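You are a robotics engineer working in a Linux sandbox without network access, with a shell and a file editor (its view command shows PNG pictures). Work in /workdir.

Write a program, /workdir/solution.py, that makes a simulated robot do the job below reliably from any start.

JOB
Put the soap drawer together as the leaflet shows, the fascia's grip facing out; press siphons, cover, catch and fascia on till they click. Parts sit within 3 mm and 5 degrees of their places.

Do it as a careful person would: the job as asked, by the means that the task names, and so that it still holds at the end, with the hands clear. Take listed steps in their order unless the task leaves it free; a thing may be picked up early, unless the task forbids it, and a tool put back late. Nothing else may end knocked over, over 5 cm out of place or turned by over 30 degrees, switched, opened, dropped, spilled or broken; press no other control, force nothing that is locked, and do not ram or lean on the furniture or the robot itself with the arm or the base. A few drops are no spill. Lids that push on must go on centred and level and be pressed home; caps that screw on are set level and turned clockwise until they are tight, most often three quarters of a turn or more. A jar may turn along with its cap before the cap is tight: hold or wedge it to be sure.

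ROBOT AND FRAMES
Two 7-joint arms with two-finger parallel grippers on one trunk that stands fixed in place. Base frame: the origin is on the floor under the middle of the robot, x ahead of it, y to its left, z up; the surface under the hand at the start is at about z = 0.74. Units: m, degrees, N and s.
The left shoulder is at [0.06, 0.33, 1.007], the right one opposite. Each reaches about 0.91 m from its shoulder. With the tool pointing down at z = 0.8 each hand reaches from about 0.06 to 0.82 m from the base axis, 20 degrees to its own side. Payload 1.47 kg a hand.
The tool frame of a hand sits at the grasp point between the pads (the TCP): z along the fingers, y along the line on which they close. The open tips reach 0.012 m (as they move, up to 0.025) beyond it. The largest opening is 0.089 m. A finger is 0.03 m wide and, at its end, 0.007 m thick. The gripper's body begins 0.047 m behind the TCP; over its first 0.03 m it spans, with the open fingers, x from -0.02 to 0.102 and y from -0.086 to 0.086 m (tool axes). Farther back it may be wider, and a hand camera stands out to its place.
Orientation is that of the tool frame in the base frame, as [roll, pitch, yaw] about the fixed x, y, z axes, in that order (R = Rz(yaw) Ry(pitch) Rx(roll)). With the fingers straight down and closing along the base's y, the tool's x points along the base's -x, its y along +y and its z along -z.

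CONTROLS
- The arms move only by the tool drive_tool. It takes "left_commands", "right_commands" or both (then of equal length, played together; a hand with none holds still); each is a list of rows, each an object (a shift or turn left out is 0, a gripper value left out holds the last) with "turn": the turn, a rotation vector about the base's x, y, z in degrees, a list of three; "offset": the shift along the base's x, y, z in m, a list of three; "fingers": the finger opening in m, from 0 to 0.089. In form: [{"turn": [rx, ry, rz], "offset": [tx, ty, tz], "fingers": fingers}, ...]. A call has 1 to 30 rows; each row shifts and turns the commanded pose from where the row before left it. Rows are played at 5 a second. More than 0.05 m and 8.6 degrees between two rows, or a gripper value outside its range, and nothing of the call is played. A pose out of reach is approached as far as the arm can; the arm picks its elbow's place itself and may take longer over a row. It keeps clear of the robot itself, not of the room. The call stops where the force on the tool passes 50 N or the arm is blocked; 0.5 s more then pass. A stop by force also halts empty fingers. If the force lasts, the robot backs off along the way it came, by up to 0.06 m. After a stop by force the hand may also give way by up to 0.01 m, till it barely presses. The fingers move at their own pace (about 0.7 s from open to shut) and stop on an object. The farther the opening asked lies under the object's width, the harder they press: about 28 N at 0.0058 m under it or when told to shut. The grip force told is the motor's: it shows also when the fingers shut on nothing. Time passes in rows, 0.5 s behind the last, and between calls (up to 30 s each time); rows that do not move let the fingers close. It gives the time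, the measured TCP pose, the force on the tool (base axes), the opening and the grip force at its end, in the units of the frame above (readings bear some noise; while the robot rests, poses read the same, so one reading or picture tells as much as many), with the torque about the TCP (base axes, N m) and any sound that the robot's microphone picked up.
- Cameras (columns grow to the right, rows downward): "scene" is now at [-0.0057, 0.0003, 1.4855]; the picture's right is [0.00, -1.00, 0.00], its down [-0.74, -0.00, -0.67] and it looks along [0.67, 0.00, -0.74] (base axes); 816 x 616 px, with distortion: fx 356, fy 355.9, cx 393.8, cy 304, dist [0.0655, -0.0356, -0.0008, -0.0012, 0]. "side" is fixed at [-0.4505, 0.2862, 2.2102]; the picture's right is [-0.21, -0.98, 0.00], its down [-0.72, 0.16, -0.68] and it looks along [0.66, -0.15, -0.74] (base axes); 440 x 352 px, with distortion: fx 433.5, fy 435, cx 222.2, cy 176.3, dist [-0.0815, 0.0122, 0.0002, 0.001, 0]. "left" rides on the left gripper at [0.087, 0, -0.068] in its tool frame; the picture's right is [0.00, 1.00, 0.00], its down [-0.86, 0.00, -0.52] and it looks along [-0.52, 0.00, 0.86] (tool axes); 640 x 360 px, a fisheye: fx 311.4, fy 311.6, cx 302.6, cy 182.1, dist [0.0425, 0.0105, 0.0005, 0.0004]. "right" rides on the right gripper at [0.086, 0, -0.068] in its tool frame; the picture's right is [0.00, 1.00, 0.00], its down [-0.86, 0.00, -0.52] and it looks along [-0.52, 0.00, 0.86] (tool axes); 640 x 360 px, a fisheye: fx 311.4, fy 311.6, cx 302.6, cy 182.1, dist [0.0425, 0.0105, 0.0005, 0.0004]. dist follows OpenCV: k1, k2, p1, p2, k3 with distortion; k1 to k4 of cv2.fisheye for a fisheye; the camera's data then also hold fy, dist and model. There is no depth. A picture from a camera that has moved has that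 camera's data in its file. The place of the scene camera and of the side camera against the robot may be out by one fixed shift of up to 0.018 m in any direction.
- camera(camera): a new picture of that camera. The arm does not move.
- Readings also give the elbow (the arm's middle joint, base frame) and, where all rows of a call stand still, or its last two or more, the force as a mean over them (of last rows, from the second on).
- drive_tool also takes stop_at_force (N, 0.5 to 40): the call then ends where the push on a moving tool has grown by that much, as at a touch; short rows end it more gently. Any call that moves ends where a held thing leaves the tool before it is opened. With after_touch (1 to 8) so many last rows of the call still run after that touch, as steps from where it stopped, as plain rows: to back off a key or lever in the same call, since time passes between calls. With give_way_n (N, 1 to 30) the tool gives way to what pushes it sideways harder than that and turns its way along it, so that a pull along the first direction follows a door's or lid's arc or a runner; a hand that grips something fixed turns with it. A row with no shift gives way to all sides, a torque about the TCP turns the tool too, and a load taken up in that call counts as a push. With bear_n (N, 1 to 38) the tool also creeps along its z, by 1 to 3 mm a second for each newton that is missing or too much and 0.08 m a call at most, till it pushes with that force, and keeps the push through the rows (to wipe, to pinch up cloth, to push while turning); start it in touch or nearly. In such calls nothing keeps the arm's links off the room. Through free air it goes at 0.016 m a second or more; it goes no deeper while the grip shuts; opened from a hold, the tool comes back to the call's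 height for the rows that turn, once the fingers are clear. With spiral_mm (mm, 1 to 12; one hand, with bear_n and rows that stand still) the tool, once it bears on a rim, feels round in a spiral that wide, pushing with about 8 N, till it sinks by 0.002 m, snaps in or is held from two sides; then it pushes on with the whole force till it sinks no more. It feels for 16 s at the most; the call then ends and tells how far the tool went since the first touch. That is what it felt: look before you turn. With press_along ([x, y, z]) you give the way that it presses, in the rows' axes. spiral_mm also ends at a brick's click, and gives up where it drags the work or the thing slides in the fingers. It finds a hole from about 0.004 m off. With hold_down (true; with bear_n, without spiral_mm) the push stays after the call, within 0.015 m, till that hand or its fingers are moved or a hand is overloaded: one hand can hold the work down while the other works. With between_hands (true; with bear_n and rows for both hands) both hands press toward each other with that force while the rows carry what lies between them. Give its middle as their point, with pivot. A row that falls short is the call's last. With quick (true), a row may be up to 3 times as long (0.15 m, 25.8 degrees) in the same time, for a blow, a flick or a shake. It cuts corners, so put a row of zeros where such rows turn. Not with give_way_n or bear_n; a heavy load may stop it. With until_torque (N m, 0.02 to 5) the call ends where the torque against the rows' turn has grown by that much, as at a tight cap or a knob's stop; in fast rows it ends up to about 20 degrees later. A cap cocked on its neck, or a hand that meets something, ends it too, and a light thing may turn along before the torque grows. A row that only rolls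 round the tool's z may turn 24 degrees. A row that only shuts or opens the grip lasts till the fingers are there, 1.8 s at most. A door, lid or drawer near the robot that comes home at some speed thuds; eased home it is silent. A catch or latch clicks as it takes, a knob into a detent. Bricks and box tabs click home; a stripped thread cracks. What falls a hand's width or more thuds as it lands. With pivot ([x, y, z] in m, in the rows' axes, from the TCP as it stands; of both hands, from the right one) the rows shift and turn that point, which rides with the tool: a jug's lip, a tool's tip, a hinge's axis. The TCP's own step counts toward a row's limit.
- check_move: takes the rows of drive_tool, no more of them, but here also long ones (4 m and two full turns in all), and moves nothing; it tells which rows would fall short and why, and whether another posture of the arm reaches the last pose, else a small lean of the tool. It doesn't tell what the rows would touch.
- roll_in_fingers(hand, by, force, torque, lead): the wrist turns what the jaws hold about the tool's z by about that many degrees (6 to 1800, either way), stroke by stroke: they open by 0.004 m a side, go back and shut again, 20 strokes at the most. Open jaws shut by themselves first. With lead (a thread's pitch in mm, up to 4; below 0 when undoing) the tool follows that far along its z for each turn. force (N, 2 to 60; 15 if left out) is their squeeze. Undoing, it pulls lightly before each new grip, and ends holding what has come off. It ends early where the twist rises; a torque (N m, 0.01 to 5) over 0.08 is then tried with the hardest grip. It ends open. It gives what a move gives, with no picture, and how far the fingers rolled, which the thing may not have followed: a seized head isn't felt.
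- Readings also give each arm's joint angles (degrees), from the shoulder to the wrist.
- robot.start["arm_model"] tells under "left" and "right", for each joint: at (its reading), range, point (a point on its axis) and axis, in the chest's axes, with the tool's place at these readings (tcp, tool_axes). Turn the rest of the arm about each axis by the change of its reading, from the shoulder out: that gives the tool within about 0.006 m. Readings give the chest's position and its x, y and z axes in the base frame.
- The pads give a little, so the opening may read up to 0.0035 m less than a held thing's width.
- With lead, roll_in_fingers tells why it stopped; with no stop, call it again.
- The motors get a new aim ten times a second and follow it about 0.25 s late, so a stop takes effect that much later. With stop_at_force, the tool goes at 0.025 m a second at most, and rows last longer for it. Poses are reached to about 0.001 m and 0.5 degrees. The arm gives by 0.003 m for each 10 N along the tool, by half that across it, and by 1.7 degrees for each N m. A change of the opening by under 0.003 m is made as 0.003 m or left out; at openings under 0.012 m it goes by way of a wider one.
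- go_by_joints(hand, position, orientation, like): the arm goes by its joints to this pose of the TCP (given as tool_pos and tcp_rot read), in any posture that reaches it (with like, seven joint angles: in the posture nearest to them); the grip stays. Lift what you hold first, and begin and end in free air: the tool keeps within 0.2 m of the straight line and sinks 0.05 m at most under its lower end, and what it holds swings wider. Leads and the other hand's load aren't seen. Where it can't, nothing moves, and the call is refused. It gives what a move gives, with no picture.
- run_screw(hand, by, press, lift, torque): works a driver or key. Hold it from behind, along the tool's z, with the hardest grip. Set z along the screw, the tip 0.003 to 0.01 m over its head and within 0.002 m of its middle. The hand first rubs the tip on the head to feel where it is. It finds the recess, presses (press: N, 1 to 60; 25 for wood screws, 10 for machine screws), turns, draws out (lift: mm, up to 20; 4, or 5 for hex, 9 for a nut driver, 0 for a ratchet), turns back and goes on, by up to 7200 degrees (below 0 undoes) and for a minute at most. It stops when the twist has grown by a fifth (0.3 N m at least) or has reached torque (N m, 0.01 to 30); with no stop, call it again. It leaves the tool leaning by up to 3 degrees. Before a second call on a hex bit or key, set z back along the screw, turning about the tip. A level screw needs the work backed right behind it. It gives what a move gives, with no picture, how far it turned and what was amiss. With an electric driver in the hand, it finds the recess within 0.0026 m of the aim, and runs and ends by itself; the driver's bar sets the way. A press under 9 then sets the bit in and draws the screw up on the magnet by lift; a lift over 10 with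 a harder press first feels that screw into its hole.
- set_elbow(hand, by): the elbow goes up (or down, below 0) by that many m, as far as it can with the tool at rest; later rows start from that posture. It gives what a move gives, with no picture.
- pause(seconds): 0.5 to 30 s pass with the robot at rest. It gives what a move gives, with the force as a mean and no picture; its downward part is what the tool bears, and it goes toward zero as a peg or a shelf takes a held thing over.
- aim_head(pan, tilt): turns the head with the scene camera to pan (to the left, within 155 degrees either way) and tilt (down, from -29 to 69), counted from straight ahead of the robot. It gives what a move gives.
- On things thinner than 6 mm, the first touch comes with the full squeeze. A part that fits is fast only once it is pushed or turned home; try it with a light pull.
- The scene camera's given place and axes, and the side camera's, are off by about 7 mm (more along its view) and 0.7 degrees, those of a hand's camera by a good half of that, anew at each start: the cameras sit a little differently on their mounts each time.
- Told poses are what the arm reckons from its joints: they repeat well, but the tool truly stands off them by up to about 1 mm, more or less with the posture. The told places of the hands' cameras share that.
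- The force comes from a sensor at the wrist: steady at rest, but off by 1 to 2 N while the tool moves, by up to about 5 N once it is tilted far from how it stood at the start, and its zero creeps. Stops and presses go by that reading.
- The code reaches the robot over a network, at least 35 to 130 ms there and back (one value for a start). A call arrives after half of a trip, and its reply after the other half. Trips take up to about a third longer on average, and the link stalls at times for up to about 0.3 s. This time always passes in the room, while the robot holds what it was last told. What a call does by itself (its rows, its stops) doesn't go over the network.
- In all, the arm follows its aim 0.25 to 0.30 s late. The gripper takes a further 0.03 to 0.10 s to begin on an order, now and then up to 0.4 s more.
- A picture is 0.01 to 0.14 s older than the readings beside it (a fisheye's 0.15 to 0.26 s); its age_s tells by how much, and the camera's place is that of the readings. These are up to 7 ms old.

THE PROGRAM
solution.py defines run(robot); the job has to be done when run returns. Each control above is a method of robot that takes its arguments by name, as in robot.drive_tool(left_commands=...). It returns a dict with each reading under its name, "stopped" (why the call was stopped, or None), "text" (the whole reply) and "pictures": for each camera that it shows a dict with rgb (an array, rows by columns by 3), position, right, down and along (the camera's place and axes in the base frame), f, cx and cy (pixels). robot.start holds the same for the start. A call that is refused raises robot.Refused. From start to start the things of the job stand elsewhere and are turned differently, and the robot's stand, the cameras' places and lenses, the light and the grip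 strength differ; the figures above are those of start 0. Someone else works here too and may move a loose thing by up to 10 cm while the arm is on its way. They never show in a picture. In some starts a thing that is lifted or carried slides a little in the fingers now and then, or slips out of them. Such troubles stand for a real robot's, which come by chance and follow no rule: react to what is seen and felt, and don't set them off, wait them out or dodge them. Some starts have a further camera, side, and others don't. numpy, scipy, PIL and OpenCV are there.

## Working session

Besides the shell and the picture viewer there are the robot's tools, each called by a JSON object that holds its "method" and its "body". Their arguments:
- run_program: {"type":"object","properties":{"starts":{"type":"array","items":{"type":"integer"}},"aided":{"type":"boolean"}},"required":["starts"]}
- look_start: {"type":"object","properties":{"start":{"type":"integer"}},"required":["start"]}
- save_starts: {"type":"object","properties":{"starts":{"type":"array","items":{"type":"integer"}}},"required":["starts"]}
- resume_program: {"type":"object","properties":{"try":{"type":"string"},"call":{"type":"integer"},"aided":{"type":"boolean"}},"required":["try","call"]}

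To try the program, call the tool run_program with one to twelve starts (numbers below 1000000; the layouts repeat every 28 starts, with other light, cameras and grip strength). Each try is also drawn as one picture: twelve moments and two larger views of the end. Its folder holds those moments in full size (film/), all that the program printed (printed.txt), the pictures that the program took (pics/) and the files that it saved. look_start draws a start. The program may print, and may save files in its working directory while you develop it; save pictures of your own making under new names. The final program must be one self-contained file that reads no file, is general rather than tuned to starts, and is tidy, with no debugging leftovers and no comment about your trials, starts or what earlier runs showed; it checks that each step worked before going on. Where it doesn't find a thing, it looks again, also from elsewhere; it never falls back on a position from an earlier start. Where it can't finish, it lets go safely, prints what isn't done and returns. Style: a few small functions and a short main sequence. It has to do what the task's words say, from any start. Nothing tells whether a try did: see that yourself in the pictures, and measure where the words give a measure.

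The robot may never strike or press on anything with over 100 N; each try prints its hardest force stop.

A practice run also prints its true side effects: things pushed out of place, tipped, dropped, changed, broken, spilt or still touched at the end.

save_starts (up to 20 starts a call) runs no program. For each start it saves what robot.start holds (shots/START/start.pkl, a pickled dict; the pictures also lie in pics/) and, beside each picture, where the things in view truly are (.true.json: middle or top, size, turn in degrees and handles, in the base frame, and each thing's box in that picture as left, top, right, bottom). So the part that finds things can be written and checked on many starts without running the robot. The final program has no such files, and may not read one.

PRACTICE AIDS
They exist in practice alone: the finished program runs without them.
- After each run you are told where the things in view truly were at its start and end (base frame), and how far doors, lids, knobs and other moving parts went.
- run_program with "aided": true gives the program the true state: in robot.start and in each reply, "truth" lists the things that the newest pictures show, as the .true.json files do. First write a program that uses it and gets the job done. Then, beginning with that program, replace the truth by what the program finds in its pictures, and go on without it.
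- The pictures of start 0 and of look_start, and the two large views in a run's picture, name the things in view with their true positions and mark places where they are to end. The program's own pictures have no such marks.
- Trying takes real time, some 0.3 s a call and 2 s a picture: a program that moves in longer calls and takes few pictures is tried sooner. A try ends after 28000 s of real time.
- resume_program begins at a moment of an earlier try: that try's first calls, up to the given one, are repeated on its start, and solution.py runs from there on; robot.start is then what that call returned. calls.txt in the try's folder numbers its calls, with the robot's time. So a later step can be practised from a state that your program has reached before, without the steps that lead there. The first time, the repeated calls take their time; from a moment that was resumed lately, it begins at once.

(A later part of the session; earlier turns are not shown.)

View /tmp/a.png

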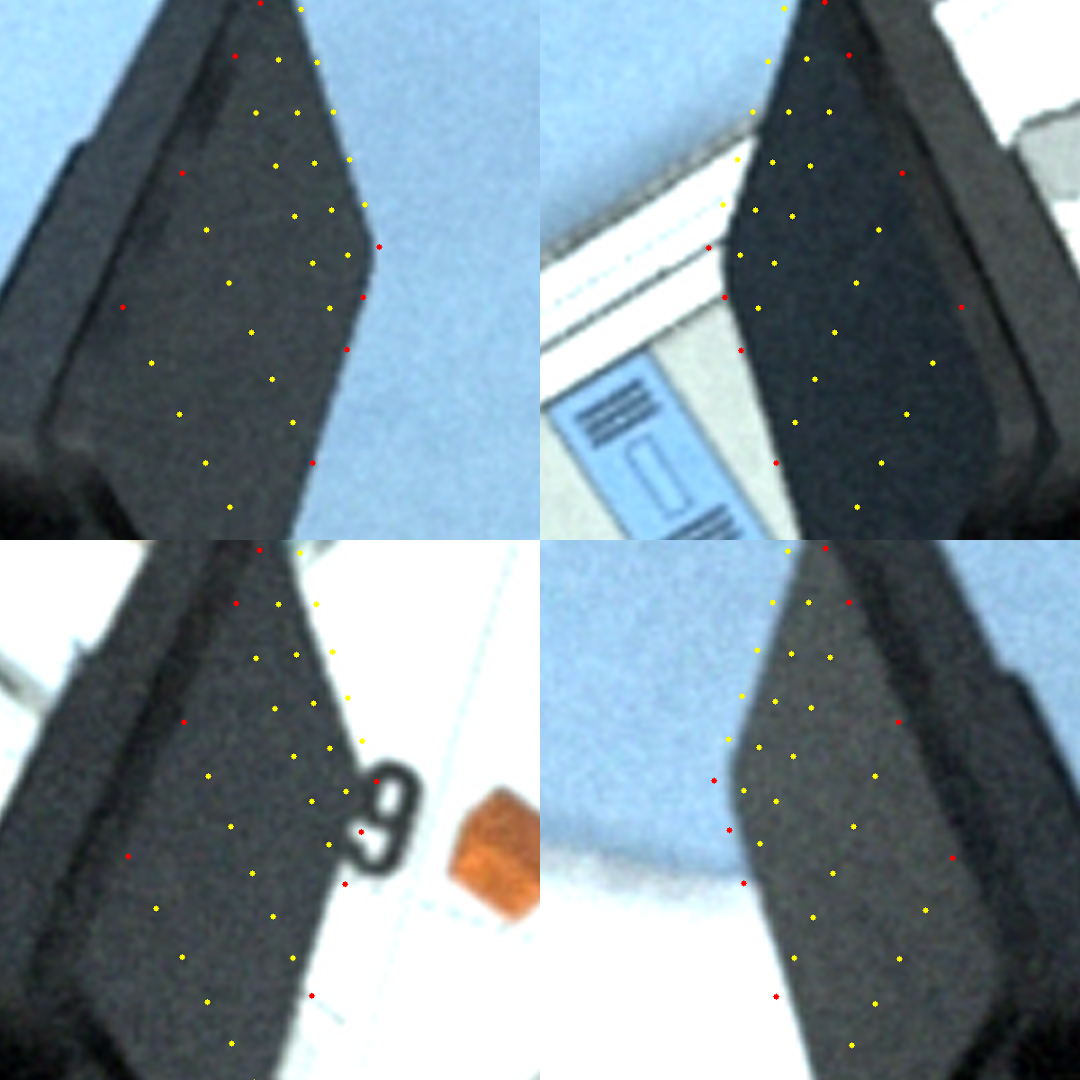

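```bash
cd /workdir/runs; cat > /tmp/k.sh <<'EOF'
#!/bin/bash
# k.sh run start from-pattern lines
cut -c1-170 /workdir/runs/$1_start$2/log.txt | grep -v "see shell\|see block\|see leaflet\|mount\|refit line_up s0.[789]\|stopped: None\|as much as\|swing\|touch [0-9][0-9]N\|was dropped" | sed -E 's/^\[ *([0-9]+)\|c[0-9]+\|(p[0-9-]+)\] +/\1 \2 /; s/ +/ /g' | awk -v pat="$3" '$0~pat{p=1} p' | head -${4:-40}
EOF
chmod +x /tmp/k.sh; echo == 99; /tmp/k.sh 015 99 "DROPPED cover" 100
```

```text
== 99
962 p75 DROPPED cover (598.4 21.1 124.0 | 180.0 0.0 -54.9)
984 p78 see cover s0.48/0.48 t180 | s0.44/0.44 t143 | s0.33/0.33 t143 (697.1 -105.9 13) y133 sure true(706 -116 13 y-48 t180)
996 p79 see cover s0.29/0.59 t180 (703.3 -112.6 13) y132 sure true(706 -116 13 y-48 t180)
1010 p80 see ANY cover s0.50/0.80 t180 (705.7 -115.8 13) y132 true(706 -116 13 y-48 t180)
1010 p80 MOVE cover r c6.1 lean 35>80 w55 g3.9 at(360,-126)
1082 p82 see cover [] true(398 -589 232 y90 t109)
1094 p83 see cover [] true(397 -588 233 y90 t111)
1109 p84 see ANY cover [] true(397 -588 233 y90 t111)
1109 p84 SURVEY 90
1145 p88 see cover [] true(397 -588 233 y90 t111)
1145 p88 see fascia s0.93/0.93 t87 | s0.79/0.79 t0 | s0.79/0.79 t0 (866.1 440.1 13) y-66 true(867 440 11 y-66 t87)
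1145 p88 see catch s0.72/0.72 t90 | s0.72/0.72 t90 | s0.70/0.70 t90 | s0.70/0.70 t90 (478.1 -120.3 9) y73 true(479 -119 9 y165 t90)
1182 p89 see cover s0.22/0.22 t180 (290.7 539.2 13) y-0 sure true(397 -588 233 y90 t111)
1190 p90 see cover [] sure true(397 -588 233 y90 t111)
1197 p91 see ANY cover [] sure true(397 -588 233 y90 t111)
1216 p92 see cover [] sure true(397 -588 233 y90 t111)
1224 p93 see cover [] sure true(397 -588 233 y90 t111)
1232 p94 see ANY cover s0.20/0.14 t156 (479.3 -119.7 84) y175 true(397 -588 233 y90 t111)
1256 p95 see ANY cover [] true(397 -588 233 y90 t111)
1256 p95 SURVEY -90
1304 p99 see cover [] true(397 -588 233 y90 t111)
1304 p99 see fascia s0.94/0.94 t87 (867.0 440.2 13) y-66 sure true(867 440 11 y-66 t87)
1304 p99 see catch s0.65/1.07 t90 (479.0 -118.8 9) y166 sure true(479 -119 9 y165 t90)
1338 p100 see cover [] true(397 -588 233 y90 t111)
1346 p101 see cover [] true(397 -588 233 y90 t111)
1354 p102 see ANY cover [] true(397 -588 233 y90 t111)
1354 p102 LOCATE failed cover False true(397 -588 233 y90 t111)
1354 p102 TIP left (521.2 102.5 49.3 | -139.0 20.6 112.0) (401.2 465.0 67.3 | 139.1 20.7 -112.2) (522.0 255.6 119.8 | -90.0 -30.0 -90.0)
1437 p103 touch 3N True z 55.1 left 8.8 
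1444 p104 refit sits s0.04 [-0.3 -0. -0.3] [ 0. -0.5 0. ]
1452 p105 refit sits s0.07 [-0.1 -0. 0.1] [0.3 0.6 0.4]
1452 p105 SITS divider False true(655 52 38 y150 t0) true(604 79 26 y-30 t0)
1452 p105 !! Failed: the divider did not end in its seat
1467 p108 see divider [] true(655 52 38 y150 t0)
1474 p109 see divider [] true(655 52 38 y150 t0)
1487 p110 see ANY divider s0.67/0.61 t63 | s0.67/0.61 t61 | s0.66/0.60 t121 | s0.63/0.57 t61 (784.5 184.1 96) y-39 true(655 52 38 y150 t0)
1513 p111 see ANY divider s0.57/0.51 t50 | s0.41/0.35 t106 (870.1 317.9 40) y-5 true(655 52 38 y150 t0)
1513 p111 MOVE divider l c1.9 lean 41>41 w28 g0.4 at(389,137)
1542 p112 !! Failed: the fingers missed the divider
1562 p115 see divider [] true(655 52 38 y150 t0)
1569 p116 see divider [] true(655 52 38 y150 t0)
1574 p117 see ANY divider [] true(655 52 38 y150 t0)
1574 p117 SURVEY 90
1618 p121 see divider s0.58/0.58 t90 (309.7 173.6 3) y132 sure true(655 52 38 y150 t0)
1618 p121 see cover [] true(397 -588 233 y90 t111)
1618 p121 see fascia s0.93/0.93 t87 | s0.81/0.81 t0 | s0.81/0.81 t0 (866.3 439.8 13) y-66 true(867 440 11 y-66 t87)
1618 p121 see catch s0.76/0.76 t90 | s0.76/0.76 t90 | s0.72/0.72 t90 | s0.72/0.72 t90 (478.6 -119.9 9) y165 true(479 -119 9 y165 t90)
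1654 p122 see divider s0.70/0.70 t90 (311.0 173.6 3) y131 sure true(655 52 38 y150 t0)
1661 p123 see divider s0.68/0.98 t90 (311.0 173.6 3) y131 sure true(655 52 38 y150 t0)
1661 p123 INSERT divider l c2.4 lean 35>55 w28 g0.9 at(657,52)
1679 p124 !! Failed: the fingers missed the divider
1706 p127 see divider s0.69/0.69 t90 (306.6 174.0 3) y144 sure true(655 52 38 y150 t0)
1713 p128 see divider s0.65/0.95 t90 (306.6 173.9 3) y144 sure true(655 52 38 y150 t0)
1713 p128 INSERT divider l c2.4 lean 35>55 w28 g0.9 at(657,52)
1733 p129 left drive_tool stopped: stopped in row 1 (left hand): the held thing left the tool; the commanded pose is now the measured one 
1733 p129 !! Failed: the fingers missed the divider
1762 p132 see divider s0.69/0.69 t90 (302.3 170.5 3) y161 sure true(655 52 38 y150 t0)
1768 p133 see divider s0.60/0.90 t90 (302.8 170.3 3) y162 sure true(655 52 38 y150 t0)
1768 p133 DRAG divider right (298.5 160.8 28.0 | -157.2 10.6 23.8) [0. 0.] [-21.8 -45. ]
1777 p133 touch 4N True z 28.6 left 25.7 
1785 p134 see divider s0.69/0.99 t90 (281.8 125.5 3) y162 sure true(655 52 38 y150 t0)
1785 p134 INSERT divider l c3.1 lean 45>45 w28 g1.1 at(657,52)
1803 p135 !! Failed: the fingers missed the divider
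1829 p138 see divider s0.64/0.64 t90 (279.8 118.8 3) y-176 sure true(655 52 38 y150 t0)
1835 p139 see divider s0.65/0.95 t90 (279.9 118.6 3) y-176 sure true(655 52 38 y150 t0)
1835 p139 INSERT divider r c4.4 lean 35>55 w28 g0.9 at(657,52)
1858 p141 hold divider w28.0 s 0.52 d [-0.2 0.1 -0.5] [-0.1 1.6 0.1] est(657 52 96 t1) true(655 52 38 y150 t0)
1864 p141 touch 5N True z 80.0 from goal [0.3 0.3 1.2] 
1869 p142 DONE divider DOUBT true(655 52 38 y150 t0) true(604 79 26 y-30 t0)
1883 p143 refit sits s0.67 [ 0.2 -0.4 -0.3] [ 0.1 -0. 0.4]
1883 p143 SITS divider True true(655 52 38 y150 t0) true(604 79 26 y-30 t0)
1887 p144 refit sits s0.00 [0. 0. 0.] [0. 0. 0.]
1899 p145 refit sits s0.00 [0. 0. 0.] [0. 0. 0.]
1899 p145 SITS gate False true(580 141 38 y151 t0) true(604 79 26 y-30 t0)
1899 p145 !! Failed: the gate did not end in its seat
1922 p148 see gate s0.74/0.74 t90 (482.8 275.8 3) y32 sure true(580 141 38 y151 t0)
1929 p149 see gate s0.68/0.98 t90 (482.3 276.5 3) y33 sure true(580 141 38 y151 t0)
1929 p149 INSERT gate l c1.7 lean 15>75 w28 g0.4 at(581,141)
1942 p150 !! Failed: the gate slipped out of the fingers (500.4 249.9 53.9 | -167.4 -8.2 57.4) (419.6 -590.1 240.1 | -179.7 0.0 0.1)
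1961 p153 see gate s0.72/0.72 t90 (483.5 275.5 3) y34 sure true(580 141 38 y151 t0)
1968 p154 see gate s0.66/0.96 t90 (483.6 275.4 3) y34 sure true(580 141 38 y151 t0)
1968 p154 INSERT gate l c1.7 lean 15>75 w28 g0.4 at(581,141)
1983 p155 !! Failed: the gate slipped out of the fingers (505.6 228.1 137.2 | -179.9 -19.6 65.3) (419.6 -590.1 240.1 | -179.7 0.0 0.1)
1999 p158 see gate s0.70/0.70 t90 (479.7 223.2 3) y35 sure true(580 141 38 y151 t0)
2007 p159 see gate s0.71/1.01 t90 (479.5 222.9 3) y37 sure true(580 141 38 y151 t0)
2007 p159 INSERT gate l c1.8 lean 15>75 w28 g0.4 at(581,141)
2028 p161 hold gate w28.0 s 0.87 d [-2.9 -0. -0.3] [-0.2 2.5 0.1] est(581 142 93 t2) true(580 141 38 y151 t0)
2036 p161 touch 5N True z 73.2 from goal [ 0.3 0.6 -1.1] 
2040 p162 DONE gate DOUBT true(580 141 38 y151 t0) true(604 79 26 y-30 t0)
2046 p163 refit sits s0.84 [-0.4 -0.5 0.7] [-0.3 0.2 0.5]
2046 p163 SITS gate True true(580 141 38 y151 t0) true(604 79 26 y-30 t0)
2046 p163 SURVEY 90
2068 p167 see cover [] true(397 -588 233 y90 t111)
2068 p167 see fascia s0.92/0.92 t87 | s0.80/0.80 t0 | s0.80/0.80 t0 (866.3 440.1 13) y-66 true(867 440 11 y-66 t87)
2068 p167 see catch s0.71/0.71 t90 | s0.71/0.71 t90 | s0.61/0.61 t90 | s0.61/0.61 t90 (479.2 -119.6 9) y163 true(479 -119 9 y165 t90)
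2106 p168 see cover s0.22/0.22 t180 (290.8 539.0 13) y0 sure true(397 -588 233 y90 t111)
2113 p169 see cover [] sure true(397 -588 233 y90 t111)
2119 p170 see ANY cover [] sure true(397 -588 233 y90 t111)
2137 p171 see cover [] sure true(397 -588 233 y90 t111)
2145 p172 see cover [] sure true(397 -588 233 y90 t111)
```

```bash
cd /workdir; wc -l src/*.py; cat dev/build.sh; cat /tmp/k.sh; cat /tmp/sub.py; cat dev/p_drop.py
```

```text
  130 src/a_geometry.py
  110 src/b_things.py
  355 src/c_vision.py
  186 src/d_arm.py
  179 src/e_travel.py
  236 src/f_find.py
  279 src/g_plan.py
  325 src/h_job.py
 1800 total
#!/bin/bash
# build.sh [files...] : development build;  build.sh final : the clean program
cd /workdir
if [ "$1" = final ]; then cat src/[a-z]_*.py > solution.py; else cat src/[a-z]_*.py "$@" dev/dbg.py > solution.py; fi
python3 -m py_compile solution.py && wc -l solution.py
#!/bin/bash
# k.sh run start from-pattern lines
cut -c1-170 /workdir/runs/$1_start$2/log.txt | grep -v "see shell\|see block\|see leaflet\|mount\|refit line_up s0.[789]\|stopped: None\|as much as\|swing\|touch [0-9][0-9]N\|was dropped" | sed -E 's/^\[ *([0-9]+)\|c[0-9]+\|(p[0-9-]+)\] +/\1 \2 /; s/ +/ /g' | awk -v pat="$3" '$0~pat{p=1} p' | head -${4:-40}
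import re
def sub(f,a,b):
    t=open('/workdir/src/'+f).read(); assert t.count(a)==1,(f,t.count(a),a); open('/workdir/src/'+f,'w').write(t.replace(a,b))
def fn(f,name,new):
    """replace a top-level function"""
    t=open('/workdir/src/'+f).read()
    m=re.search(r'^def %s\(.*?(?=^\n\n\S|\Z)'%name,t,re.S|re.M); assert m,(f,name)
    new=new.strip('\n')
    rest=t[m.end():]
    open('/workdir/src/'+f,'w').write(t[:m.start()]+new+'\n'+rest if new else t[:m.start()]+rest.lstrip('\n'))


# ---- practice only: lets parts fall on the way, to exercise the recovery
_DROP = {'done': set()}
_move = Arm.move
def _dropping(self, *poses, pace=30, opening=None, **options):
    name = self.held and self.held.name
    rng = _DROP.setdefault('rng', np.random.default_rng(int(abs(self.readings['right_joint angles'][0]) * 1000)))
    if name in ORDER and name not in _DROP['done'] and pace == 25 and apart(self.pose, poses[-1])[0] > 40:
        seat = any(f.function == 'line_up' for f in _in.stack(0)[1:9])
        if seat or rng.random() < 0.3:
            _DROP['done'].add(name)
            if rng.random() < {'cover': 0.7, 'fascia': 0.5}.get(name, 0.33):
                rows = [row for a, b in zip([self.pose, *poses], poses) for row in rows_between(a, b, pace)]
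                cut = int(len(rows) * rng.uniform(0.25, 0.95))
                rows = rows[:cut] + [{**rows[cut], 'fingers': min(88, self.opening + 14) / 1000}] + rows[cut + 1:cut + 3]
                self.held = None
                self.play(rows)
                dbg('DROPPED', name, pz(self.pose))
                raise Failed(f'the {name} was dropped for practice')
    return _move(self, *poses, pace=pace, opening=opening, **options)
Arm.move = _dropping
```

```bash
cd /workdir; cat src/h_job.py
```

```text
# ---------------------------------------------------------------- handling

UNDER_HAND = (4, 4, 0.7, 0.3, 0.3, 2)
NUDGES = [(0, 0), (1.5, 0), (-1.5, 0), (0, 1.5), (0, -1.5), *product((1.7, -1.7), repeat=2), (3, 0), (-3, 0), (0, 3), (0, -3)]
PATIENCE = 1500     # seconds for one part


def touch(arm, goal, force, pace=1.0):
    """Goes slowly toward the goal till something pushes back; tells whether it did."""
    return bool(arm.play(rows_between(arm.pose, goal, pace), stop_at_force=force))


def back_off(arm, distance=HOVER):
    arm.play(rows_between(arm.pose, backed(arm.pose, distance), 14))


def close_on(bench, arm, grasp, origin):
    arm.grip(0)
    if arm.opening < 2 or abs(arm.opening - grasp.width) > (12 if origin is None else 4.5):
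        raise Failed(f"the fingers missed the {grasp.name}")
    arm.held, bench.carrier = replace(grasp, origin=origin), (arm, grasp)


def seen_hold(arm, shot):
    """The held part's pose in the tool frame as a picture shows it; it may have sagged since the grip."""
    held, kind = arm.held, KINDS[arm.held.name]
    if arm.opening < held.width - 5:
        arm.held = None
        raise Failed(f"the {held.name} slipped out of the fingers")
    level = shot.tool @ turn(y=np.degrees(np.arctan2(-shot.tool[2, 0], -shot.tool[2, 2])))
    spread = (0.6, 1, 2.5, 0.7, 0.5, 1) if kind.size < 50 else (1.2, 1, 2.5, 0.7, 2, 1)
    pose, support = refine(kind, [shot], shot.tool @ held.hold, [], spread, level)
    if support < 0.25:
        raise Failed(f"the {held.name} does not sit in the fingers as it should")
    return inv(shot.tool) @ pose


def pick(bench, arm, grasp):
    """Looks once more from just above, grips the thing and lifts it."""
    name, kind, planned = grasp.name, KINDS[grasp.name], bench.poses[grasp.name]
    hover = backed(grasp.tool)
    bench.misses += 1
    park(bench, bench.other(arm))
    opening = OPEN if room(hover, hand_balls(OPEN), bench.boxes()) > 12 else grasp.opening
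    travel(bench, arm, hover, opening, then=[grasp.tool])
    seen = recognise(bench, name, [arm.snap()], around(kind.centre(planned), 120 + kind.size / 2))
    if not seen or not kind.alike(planned, seen[0].pose, 8, 12):
        raise Failed(f"the {name} is not where it was")
    pose = min(seen[0].pose @ kind.turns, key=lambda one: apart(one, planned)[1])
    tool = pose @ inv(planned) @ grasp.tool
    arm.move(backed(tool, 30), opening=grasp.opening)
    arm.move(tool, pace=4, stop_at_force=8)
    close_on(bench, arm, grasp, pose if name in bench.sure else None)
    del bench.poses[name]
    arm.move(lifted(arm.pose, 25), pace=8)
    bench.misses = 0


def let_go(arm):
    """Opens the fingers a little and draws them back."""
    arm.grip(arm.opening + RELEASE)
    arm.held = None
    back_off(arm)


def put_down(bench, arm, target):
    name, tool = arm.held.name, target @ inv(arm.held.hold)
    travel(bench, arm, lifted(tool, 35), floor=15 if name == "shell" else 85, then=[tool])
    touch(arm, lifted(tool, 7), 6, 4) or touch(arm, lifted(tool, -3), 3)
    if arm.pose[2, 3] > tool[2, 3] + (25 if name in ("shell", "fascia") else 12):
        raise Failed(f"something is in the way of the {name}")
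    let_go(arm)
    bench.poses[name] = target


def carry_out(bench, move):
    pick(bench, move.arm, move.grasp)
    put_down(bench, move.arm, move.target)


def hand_over(bench, up, down):
    """One hand lifts the part and holds it out; the other takes it and stands it on the table."""
    giver, taker = up.arm, down.arm
    pick(bench, giver, up.grasp)
    travel(bench, giver, up.target @ inv(giver.held.hold))
    hold = seen_hold(giver, giver.snap())
    pose = giver.pose @ hold
    travel(bench, taker, backed(pose @ inv(down.grasp.hold)), OPEN, then=[pose @ inv(down.grasp.hold)])
    pose, support = refine(KINDS[up.grasp.name], [taker.snap()], pose, arm_boxes(giver), (3, 2, 2, 1, 2, 1), pose)
    if support < 0.3:
        raise Failed(f"the {up.grasp.name} is not where it should be held out")
    taker.move(pose @ inv(down.grasp.hold), opening=down.grasp.opening, pace=5, stop_at_force=8)
    close_on(bench, taker, down.grasp, down.target)
    let_go(giver)
    back_off(giver, 30)
    park(bench, giver)
    put_down(bench, taker, down.target)


def drag(bench, name, arm, tool, pulls):
    """Presses lightly on the top of a part that can't be gripped where it is, and draws it nearer."""
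    park(bench, bench.other(arm))
    travel(bench, arm, lifted(tool, 30), 0, then=[tool, *(pull @ tool for pull in pulls)])
    if not touch(arm, lifted(tool, -25), 4, 2):
        raise Failed(f"the {name} was not felt")
    way = [arm.pose, arm.pose, *(pull @ arm.pose for pull in pulls)]
    arm.play([row for a, b in zip(way, way[1:]) for row in rows_between(a, b, 9)], bear_n=5, press_along=[0, 0, -1])
    back_off(arm)
    bench.poses[name] = pulls[-1] @ bench.poses[name]


def tip_out(bench, arm, grasp, way):
    """Tips what has fallen into the shell out on the table, and stands the shell back."""
    place = bench.poses["shell"]
    pick(bench, arm, grasp)
    bench.doubtful |= {name for name in bench.seated if name in (*PLATES, *bench.unclicked)}
    travel(bench, arm, lifted(way[0], 30), floor=45, then=way)
    arm.move(*way, pace=8)
    arm.play([{"offset": [0, 0, step]} for step in (0.03, -0.015) * 4])
    arm.move(*lifted(way[::-1], 60))
    put_down(bench, arm, place)


def line_up(bench, arm, seat, hold):
    """Holds the part just over its seat, by pictures of the rim and the part; returns the part's hold."""
    for _ in range(4):
        goal = bench.poses["shell"] @ seat @ inv(hold)
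        travel(bench, arm, lifted(goal, RIM + 10 - seat[2, 3]), then=[goal])
        shot = arm.snap()
        hold = seen_hold(arm, shot)
        boxes = bounds(shot.tool @ hold, KINDS[arm.held.name].solids, 2) + bench.boxes(*bench.poses, margin=2)
        shell, support = refine(KINDS["shell"], [shot], bench.poses["shell"], boxes, UNDER_HAND)
        if support < 0.6:
            raise Failed("the shell is not where it was")
        bench.poses["shell"] = shell
        if apart(shell @ seat @ inv(hold), goal)[0] < 7:
            return hold
    raise Failed(f"the {arm.held.name} does not settle over its seat")


def lower_in(bench, arm, seat):
    """Lowers the part into its seat, feeling round a little if it catches on the way."""
    hold, height = arm.held.hold, RIM + 8 - seat[2, 3]
    for along, across in NUDGES:
        hold = line_up(bench, arm, seat, hold)
        goal = bench.poses["shell"] @ seat @ inv(hold)
        sideways = goal[:3, 1] * (1, 1, 0)
        goal = shift(*along * np.cross(sideways, (0, 0, 1)) + across * sideways) @ goal
        arm.move(lifted(goal, height))
        touch(arm, lifted(goal, 5), 7, 4) or touch(arm, lifted(goal, -5), 5)
        if arm.pose[2, 3] < goal[2, 3] + 3.5 or "snap" in arm.heard:
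            return
        arm.move(lifted(goal, height), pace=10)
    raise Failed(f"the {arm.held.name} does not go into its seat")


def press(arm, forces):
    """Presses down, harder each time, till a click has been heard; tells whether it has."""
    for force in forces:
        if "snap" not in arm.heard:
            touch(arm, lifted(arm.pose, -2 - force / 3), force)
    return "snap" in arm.heard


def press_on_top(bench, name):
    """Presses a part home with the tips of the shut fingers; tells whether that gave a click."""
    top = apply(bench.poses["shell"] @ bench.seated[name], [(0, 0, KINDS[name].solids[-1][:, 2].max())])
    cost, tool, arm = min(((*plan_touch(bench, arm, name, top, (0, 20, 35)), arm) for arm in bench.arms),
                          key=lambda option: option[0])
    if not np.isfinite(cost):
        return False
    park(bench, bench.other(arm))
    travel(bench, arm, lifted(tool, 30), 0, then=[tool])
    arm.heard = ""
    touch(arm, lifted(tool, -6), 4, 2)
    if not press(arm, (25, 40)):
        arm.play(rows_between(arm.pose, lifted(arm.pose, -16), 0.8))
    arm.play(rows_between(arm.pose, lifted(tool, 40), 10))
    return "snap" in arm.heard


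def insert(bench, move):
    """Takes a part to its seat and presses it home; what gives no click is looked at."""
    arm, name, kind = move.arm, move.grasp.name, KINDS[move.grasp.name]
    seat = inv(bench.poses["shell"]) @ move.target
    pick(bench, arm, move.grasp)
    arm.heard = ""
    try:
        lower_in(bench, arm, seat)
        press(arm, (14, 24, 34) * kind.clicks)
    except Failed:
        if arm.held or norm((arm.pose @ move.grasp.hold)[:2, 3] - move.target[:2, 3]) > 20:
            raise
    let_go(arm)
    bench.seated[name] = seat
    if "snap" not in arm.heard:
        bench.doubtful.add(name)


def secure(bench, name):
    """Makes sure of a part that was left at its seat without a click."""
    if not sits(bench, name):
        bench.poses[name] = bench.poses["shell"] @ bench.seated.pop(name)
        bench.doubtful.remove(name)
        raise Failed(f"the {name} did not end in its seat")
    if KINDS[name].clicks and not press_on_top(bench, name):
        bench.unclicked.append(name)
    bench.doubtful.remove(name)


# ---------------------------------------------------------------- the job

def gripping_step(bench, name):
    """The best step that takes a part to its seat or to a better place for that, if it can be gripped."""
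    if name in bench.sure:
        direct = plan_insert(bench, name, bench.poses[name])
        if name == "fascia" and bench.poses[name][2, 2] < 0.9:
            if pair := plan_handover(bench, name):
                return partial(hand_over, bench, *pair)
        elif not direct or direct.cost > 5:
            move = plan_transfer(bench, name, ON_FRONT if name in PLATES else UPRIGHT)
            if move and (not direct or move.cost < direct.cost):
                return partial(carry_out, bench, move)
        if direct:
            return partial(insert, bench, direct)
    move = plan_transfer(bench, name, KINDS[name].rests[0]) or plan_fetch(bench, name)
    return move and partial(carry_out, bench, move)


def freeing_step(bench, name):
    """A step that frees a part which can't be gripped, or which the shell may hide."""
    bench.misses = 0
    if name not in bench.poses or bench.in_shell(name, bench.poses[name]):
        if plan := plan_tipping(bench):
            bench.poses.pop(name, None)
            return partial(tip_out, bench, *plan)
        if move := plan_fetch(bench, "shell"):
            return partial(carry_out, bench, move)
    if name in bench.poses and (plan := plan_drag(bench, name)):
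        return partial(drag, bench, name, *plan)
    raise Failed(f"there is no way to take the {name}")


def advance(bench, name):
    """Takes a part one step nearer to its seat."""
    if name in bench.seated:
        return secure(bench, name)
    step = locate(bench, name) and bench.misses < 3 and gripping_step(bench, name) or freeing_step(bench, name)
    step()


def bring_near(bench, name):
    if move := plan_shell(bench):
        carry_out(bench, move)
        locate(bench, name)


def set_down(bench, arm):
    """Puts a held thing back where it was taken, or else lowers it where the hand is."""
    with suppress(Failed):
        if arm.held.origin is not None:
            put_down(bench, arm, arm.held.origin)
    with suppress(Failed):
        if arm.held:
            touch(arm, lifted(arm.pose, -room(arm.pose, load_balls(arm, OPEN), []) - 2), 4, 4)
            let_go(arm)


def recover(bench):
    """Frees both hands after a failure, and notes where to look for a thing that was dropped."""
    for arm in sorted(bench.arms, key=lambda arm: bool(arm.held)):
        if arm.held:
            set_down(bench, arm)
        elif room(arm.pose, hand_balls(arm.opening), bench.boxes() + arm_boxes(bench.other(arm))) < 45:
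            let_go(arm)
    if bench.carrier and bench.carrier[1].name not in (*bench.poses, *bench.seated):
        arm, grasp = bench.carrier
        kind, pose = KINDS[grasp.name], arm.pose @ grasp.hold
        bench.poses[grasp.name] = kind.resting(kind.rests[0], *kind.centre(pose)[:2], heading_of(pose[:3, 0]))


def attempt(bench, step, name):
    """Takes a step, looking afresh at the shell if the one before failed; tells whether it went well."""
    try:
        if bench.upset:
            locate(bench, "shell")
        step(bench, name)
        bench.upset = False
    except Failed as problem:
        print(f"Trying again, as {problem}.")
        bench.upset = True
        recover(bench)
        bench.sure -= {name} - {"shell"}
    return not bench.upset


def unfinished(bench):
    return [name for name in ORDER if name not in bench.seated or name in bench.doubtful]


def assemble(bench):
    """Works on the first part that is not yet home, till all are or one has taken too long."""
    spent, readings = Counter(), bench.arms[0].readings
    while unfinished(bench):
        name, begun = unfinished(bench)[0], readings["clock"]
        if spent[name] > PATIENCE:
            raise Failed(f"the {name} could not be put in place")
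        attempt(bench, advance, name)
        spent[name] += 10 + readings["clock"] - begun


def run(robot):
    bench = Bench(robot)
    try:
        get_bearings(bench)
        any(attempt(bench, bring_near, "shell") for _ in range(3))
        assemble(bench)
        for arm in bench.arms:
            park(bench, arm)
    except Failed as problem:
        print(f"Stopping, as {problem}.")
    missing = unfinished(bench) + bench.unclicked
    print("Not home: " + ", ".join(missing) if missing else "The soap drawer is together.")
```

```bash
cd /workdir; cat src/g_plan.py
```

```text
# ---------------------------------------------------------------- planning

ROUGH = 3.0     # a grasp that costs this much will do to move a part, but not to seat it
RELEASE = 10.0


@dataclass
class Grasp:
    name: str
    tool: np.ndarray        # the tool's pose for the pick
    hold: np.ndarray        # the thing's pose in the tool frame
    width: float
    opening: float
    cost: float
    origin: np.ndarray = None   # where to put the thing back, if that is a good place


@dataclass
class Move:
    cost: float
    arm: Arm
    grasp: Grasp
    target: np.ndarray


def grasps(name, pose):
    """The ways to grip a resting thing from above: plumb or leaning, and square to it or askew."""
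    kind, found = KINDS[name], []
    directions = np.vstack([np.eye(3), -np.eye(3)])
    for corners, up, across in product(kind.solids, directions[directions @ pose[2, :3] > 0.55], directions):
        frame = np.eye(4)
        frame[:3, :3] = np.transpose([np.cross(across, up), across, up])
        if across @ up:
            continue
        handle = apply(inv(frame), corners)
        (length, width, height), middle = np.ptp(handle, axis=0), (handle.min(0) + handle.max(0)) / 2
        clearance = handle[:, 2].max() - (np.vstack(kind.solids) @ up).min()
        depth = min(kind.depth if up[2] > 0 else 20, clearance - min(2.5, clearance / 5))
        round_about = kind.symmetry > 2 and up[2] != 0
        skews = (0, 14, -14, 30, -30) if kind.size < 150 else (0,)
        for lean, skew in product((0, 15, -15, 28, -28, 35, -35, 45, -45, 58, -58), skews):
            for along in (-15, 65, -65) if length > 150 else {0, 3.5 * np.sign(lean) * (length < 30)}:
                tip = middle + (along, 0, height / 2 - depth + 15 * abs(np.sin(np.radians(lean))))
                square = frame @ shift(*tip) @ turn(y=lean) @ DOWN @ shift(z=-tip_depth(min(width, OPEN)))
                tool = pose @ frame @ shift(*tip) @ turn(z=skew) @ inv(frame @ shift(*tip)) @ square
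                cost = abs(lean) / 40 + 0.7 * (not across[kind.pinch] and not round_about)
                cost += (abs(along) > 60) * (ROUGH if up[2] > 0 else 0.5) + ROUGH * (corners is not kind.solids[-1])
                cost += (ROUGH + abs(skew) / 20) * (skew != 0 and not round_about)
                opening = min(OPEN, width + 22 + abs(skew) / 2 * (not round_about))
                if width < 76 and depth > 11 * abs(np.sin(np.radians(2 * lean))) * (up[2] > 0):
                    found.append(Grasp(name, tool, inv(square), width, opening, cost))
    return found


def picks(bench, arm, name, pose, goal=None, limit=np.inf):
    """The grasps that the arm can take, the easiest first, with their costs.

    If a goal is given, only those count that keep the hand off the table there.
    """
    kind, found = KINDS[name], []
    own = [] if name == "shell" or kind.symmetry > 2 else bounds(pose, kind.solids)
    boxes = bench.boxes(name, margin=2) + own
    options = [grasp for grasp in grasps(name, pose) if grasp.cost < limit
               and (goal is None or room(goal @ inv(grasp.hold), hand_balls(grasp.width), []) > 1.5)]
    for opening in {grasp.opening for grasp in options}:
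        group = [grasp for grasp in options if grasp.opening == opening]
        costs = ease(bench, arm, np.array([grasp.tool for grasp in group]), opening, boxes, (backed, lifted))
        found += [(cost + grasp.cost, grasp) for cost, grasp in zip(costs, group) if np.isfinite(cost)]
    return sorted(found, key=lambda pick: pick[0])


def placings(bench, arm, grasp, targets, extra):
    """The moves that set a held thing down at the targets; `extra` is added to their costs."""
    boxes = bench.boxes(grasp.name, margin=1)
    costs = extra + ease(bench, arm, targets @ inv(grasp.hold), grasp.width + RELEASE, boxes, (backed, lifted))
    return [Move(cost, arm, grasp, target) for cost, target in zip(costs, targets) if np.isfinite(cost)]


def moves(bench, name, pose, targets, extra=0.0, limit=np.inf):
    """The ways to take a thing from its pose to one of the targets with one hand, the best first."""
    found = []
    for arm in bench.arms if len(targets) else ():
        options = (placings(bench, arm, grasp, targets, cost + extra)
                   for cost, grasp in picks(bench, arm, name, pose, targets[0], limit))
        found += [move for group in islice(filter(None, options), 3) for move in group]
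    return sorted(found, key=lambda move: move.cost)


def plan_insert(bench, name, pose):
    kind = KINDS[name]
    if pose[2, 2] < 0.9 and name not in PLATES:
        return None
    found = moves(bench, name, pose, bench.poses["shell"] @ shift(*kind.seat) @ kind.turns, limit=ROUGH)
    return found[0] if found else None


def leeway(bench, name, poses):
    """How far a thing at each of these poses is from all others, with room kept for the fascia."""
    kept = [KINDS["fascia"].solids[0] + KINDS["fascia"].seat]
    boxes = bench.boxes(name) + ([] if name == "shell" else bounds(bench.poses["shell"], kept))
    return gap(apply(poses, skin(KINDS[name].solids + kept * (name == "shell"), 30)), boxes).min(-1)


def spots(bench, name, rest):
    """Free poses within easy reach for a thing that rests in this way, and how far each is out of the way."""
    kind = KINDS[name]
    grid = np.array(list(product(range(350, 660, 30), range(-480, 481, 30), [0])), float)
    here = kind.centre(bench.poses.get(name, bench.poses["shell"]))
    reaches = np.array([norm((grid - arm.shoulder)[:, :2], axis=1) for arm in bench.arms])
    costs = norm(grid - here, axis=1) / 500 + ramp(reaches.min(0), 520, 700) + 0.5 * ramp(reaches.max(0), 560, 700)
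    costs += 4 * ramp(gap(grid, bench.boxes(name)), 75 + kind.size / 3, 20)
    chosen = []
    while len(chosen) < 12:
        chosen.append((grid[costs.argmin()], costs.min()))
        costs += 3 * ramp(norm(grid - chosen[-1][0], axis=1), 90, 0)
    poses = np.array([kind.resting(rest, x, y, yaw) for (x, y, _), _ in chosen for yaw in range(0, 360, 30)])
    free = leeway(bench, name, poses) > 25
    return poses[free], np.repeat([cost for _, cost in chosen], 12)[free]


def next_cost(bench, name, pose):
    """What the step costs that takes a part on from this pose: to its seat, or up on its feet."""
    if pose[2, 2] > 0.9 or name in PLATES:
        move = plan_insert(bench, name, pose)
        return move.cost if move else np.inf
    goal = None if name == "fascia" else UPRIGHT
    return min((cost for arm in bench.arms for cost, _ in picks(bench, arm, name, pose, goal, ROUGH)), default=np.inf)


def best_onward(bench, name, options):
    """Of these moves, the one that is best together with the step after it, at the cost of both."""
    tried = []
    for move in sorted(options, key=lambda move: move.cost):
        if len(tried) < 30 and sum(np.isfinite(cost) for cost, _ in tried) < 5:
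            if not any(KINDS[name].alike(move.target, old.target, 5, 5) for _, old in tried):
                tried.append((move.cost + next_cost(bench, name, move.target), move))
    cost, move = min(tried, key=lambda pair: pair[0], default=(np.inf, None))
    return replace(move, cost=cost) if np.isfinite(cost) else None


def plan_transfer(bench, name, rest):
    """A move that leaves a part resting in this way, within easy reach."""
    pose = bench.poses[name]
    limit = ROUGH if rest[2, 2] - pose[2, 2] > 0.5 else np.inf
    return best_onward(bench, name, moves(bench, name, pose, *spots(bench, name, rest), limit))


def plan_fetch(bench, name):
    """A move that leaves a part on a free place to come to rest: as it is, or the cover ready to drop on its feet."""
    pose = bench.poses[name]
    aslant = [turn(x=65), turn(x=-65), turn(y=40), turn(y=-40)] if name == "cover" else []
    for rests in (aslant, [shift(*-pose[:3, 3]) @ pose]):
        if found := [move for rest in rests for move in moves(bench, name, pose, *spots(bench, name, rest))]:
            return min(found, key=lambda move: move.cost)
    return None


def awkwardness(bench, poses):
    """How hard the seats are to reach with the shell at each of these poses."""
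    total = 0
    for name in ORDER:
        if name not in bench.seated:
            seats = apply(poses, [KINDS[name].seat])[:, 0]
            here = bench.poses.get(name, bench.poses["shell"])[:3, 3]
            nearest = min(bench.arms, key=lambda arm: norm(here - arm.shoulder))
            total += np.min([(np.maximum(0, norm((seats - arm.shoulder)[:, :2], axis=1) - 620) / 45) ** 2
                             + arm.crossing(seats) + (arm is not nearest) * (9 if name in PLATES else 0.5)
                             for arm in bench.arms], 0)
    return total


def plan_shell(bench):
    """A move that makes the seats clearly easier to reach, if there is one."""
    pose = bench.poses["shell"]
    now = awkwardness(bench, pose[None])[0] + 20 * (leeway(bench, "shell", pose) < 8)
    poses = np.array([shift(x, y) @ turn(z=yaw) @ shift(*-pose[:3, 3]) @ pose for x, y, yaw in
                      product(range(420, 700, 30), range(-240, 421, 30), range(-180, 180, 30))])
    distance, angle = apart(poses, pose)
    costs = awkwardness(bench, poses) + distance / 200 + angle / 150
    for i in np.flatnonzero(costs < now - 2):
        free = leeway(bench, "shell", poses[i])
        costs[i] += ramp(free, 90, 25) if free > 25 else np.inf
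    best = [i for i in np.argsort(costs)[:60] if costs[i] < now - 2]
    found = moves(bench, "shell", pose, poses[best], costs[best])
    return found[0] if found else None


def hands_apart(first, second):
    """The gap between the hands of two grasps on one thing."""
    a, b = (hand_balls(grasp.opening) for grasp in (first, second))
    distances = norm(apply(inv(first.hold), a[:, :3])[:, None] - apply(inv(second.hold), b[:, :3]), axis=-1)
    return (distances - a[:, None, 3] - b[:, 3]).min()


def plan_handover(bench, name):
    """One move up to a meeting place, and one by the other hand from there to a standing pose."""
    meetings = np.array([shift(x, y, 190) @ turn(z=yaw) @ turn(x=roll * np.sign(bench.poses[name][2, 1])) for x, y, yaw, roll in
                         product((450, 540), (-80, 0, 80), range(0, 360, 30), (35, 55))])
    boxes, options = bench.boxes(name, margin=20), []
    targets, extra = spots(bench, name, UPRIGHT)
    for giver in bench.arms:
        taker = bench.other(giver)
        takes = [(grasp, ease(bench, taker, meetings @ inv(grasp.hold), grasp.opening, boxes, (backed,)))
                 for grasp in grasps(name, UPRIGHT) if grasp.cost < 0.4]
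        for cost, first in picks(bench, giver, name, bench.poses[name])[:8]:
            giving = cost + ease(bench, giver, meetings @ inv(first.hold), OPEN, boxes, (backed,))
            for second, taking in takes:
                costs = giving + taking + second.cost
                if np.isfinite(costs.min()) and hands_apart(first, second) > 12:
                    options.append((Move(costs.min(), giver, first, meetings[costs.argmin()]), second))
    for up, second in sorted(options, key=lambda option: option[0].cost)[:4]:
        down = best_onward(bench, name, placings(bench, bench.other(up.arm), second, targets, extra))
        if down:
            return up, down
    return None


def tilts(end):
    """The shell's poses as it is tipped over the rim at its back (1) or front (-1), that rim just over the origin."""
    poses = [turn(x=-end * angle) @ shift(0, -end * 110, -RIM) for angle in range(0, 136, 15)]
    return np.array([lifted(pose, 18 - apply(pose, np.vstack(KINDS["shell"].bulk))[:, 2].min()) for pose in poses])


def plan_tipping(bench):
    """An arm, a grasp on a side wall of the shell, and the tool's way as it tips the shell out over a free place."""
    boxes, options = bench.boxes("shell", *bench.seated, margin=10), []
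    pours = np.array([shift(x, y) @ turn(z=yaw) for x, y, yaw in
                      product(range(400, 701, 50), range(-400, 401, 50), range(0, 360, 30))])
    for arm, end, heading, lean in product(bench.arms, (1, -1), (90, -90), (45, 30)):
        tips = shift(-83.5 * end, 5 - 20 * end, RIM - 19) @ turn(x=lean * end) @ turn(z=heading) @ DOWN
        hold = shift(z=tip_depth(3)) @ inv(tips)
        grasp = Grasp("shell", bench.poses["shell"] @ inv(hold), hold, 3, 25, (45 - lean) / 10)
        cost = grasp.cost + ease(bench, arm, grasp.tool[None], 25, bench.boxes("shell", margin=2), (backed, lifted))[0]
        if np.isfinite(cost):
            run_out = apply(pours, [(0, end * y, 0) for y in (0, 80, 200)])
            crowding = 4 * ramp(gap(run_out[:, :2], bench.boxes()).min(1), 130, 30)
            crowding += norm((run_out[:, 2] - (600, 0, 0)) / (90, 200, 1), axis=1)
            best = np.argsort(crowding)[:150]
            shells = pours[best, None] @ tilts(end)
            costs = ease(bench, arm, np.vstack(shells[:, ::3]) @ inv(hold), 3, boxes).reshape(150, -1).mean(1) + crowding[best]
            costs[gap(apply(shells, KINDS["shell"].points), boxes).min((1, 2)) < 0] = np.inf
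            options.append((cost + costs.min(), arm, grasp, shells[costs.argmin()] @ inv(hold)))
    cost, *plan = min(options, key=lambda option: option[0], default=[np.inf])
    return plan if np.isfinite(cost) else None


def plan_touch(bench, arm, name, points, leans, ways=()):
    """The cost and the tool pose with which the shut fingers best touch one of these points from above."""
    ahead = heading_of(points[0] - arm.shoulder)
    options = [(lean, heading) for lean in leans for heading in ((90, -90) if lean else range(0, 360, 30))]
    tools = np.array([shift(*point) @ turn(z=ahead) @ turn(y=-lean) @ turn(z=heading) @ DOWN @ shift(z=-tip_depth(0))
                      for point in points for lean, heading in options])
    costs = ease(bench, arm, tools, 0, bench.boxes(name, margin=2), (lifted, *ways)) + 5 * (1 + tools[:, 2, 2])
    return costs.min(), tools[costs.argmin()]


def plan_drag(bench, name):
    """An arm, a tool pose that presses on the top of a part, and the shifts that draw it nearer."""
    kind, pose, options = KINDS[name], bench.poses[name], []
    corners, body = kind.solids[-1], skin(kind.solids, 15)
    points = apply(pose, skin([kind.middle + (corners - kind.middle) * np.clip(1 - 36 / np.ptp(corners, axis=0), 0, 0.5)], 30))
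    points[:, 2] = kind.centre(pose)[2] + np.ptp(body, axis=0)[abs(pose[2, :3]).argmax()] / 2
    boxes = bench.boxes(name, margin=3)
    least = min(0, gap(apply(pose, body), boxes).min() - 2)
    for arm, aside, length, first in product(bench.arms, range(-250, 251, 50), (170, 130, 90, 50), (0, 1)):
        ahead = turn(z=heading_of(kind.centre(pose) - arm.shoulder))
        pulls = [shift(*apply(ahead, [step])[0]) for step in ((0, first * aside, 0), (-length, aside, 0))]
        swept = np.array(line(pose, pulls[0] @ pose) + line(pulls[0] @ pose, pulls[1] @ pose))
        distance = norm((kind.centre(swept[-1]) - arm.shoulder)[:2])
        if gap(apply(swept, body), boxes).min() > least:
            options.append((max(distance, 630) / 40 + (length + abs(aside)) / 200 + first / 10, arm, pulls))
    for _, arm, pulls in sorted(options, key=lambda option: option[0])[:12]:
        ways = [lambda tools, pull=pull: pull @ tools for pull in pulls]
        cost, tool = plan_touch(bench, arm, name, np.unique(points.round(), axis=0), (25, 40, 52), ways)
        if np.isfinite(cost):
            return arm, tool, pulls
    return None
```

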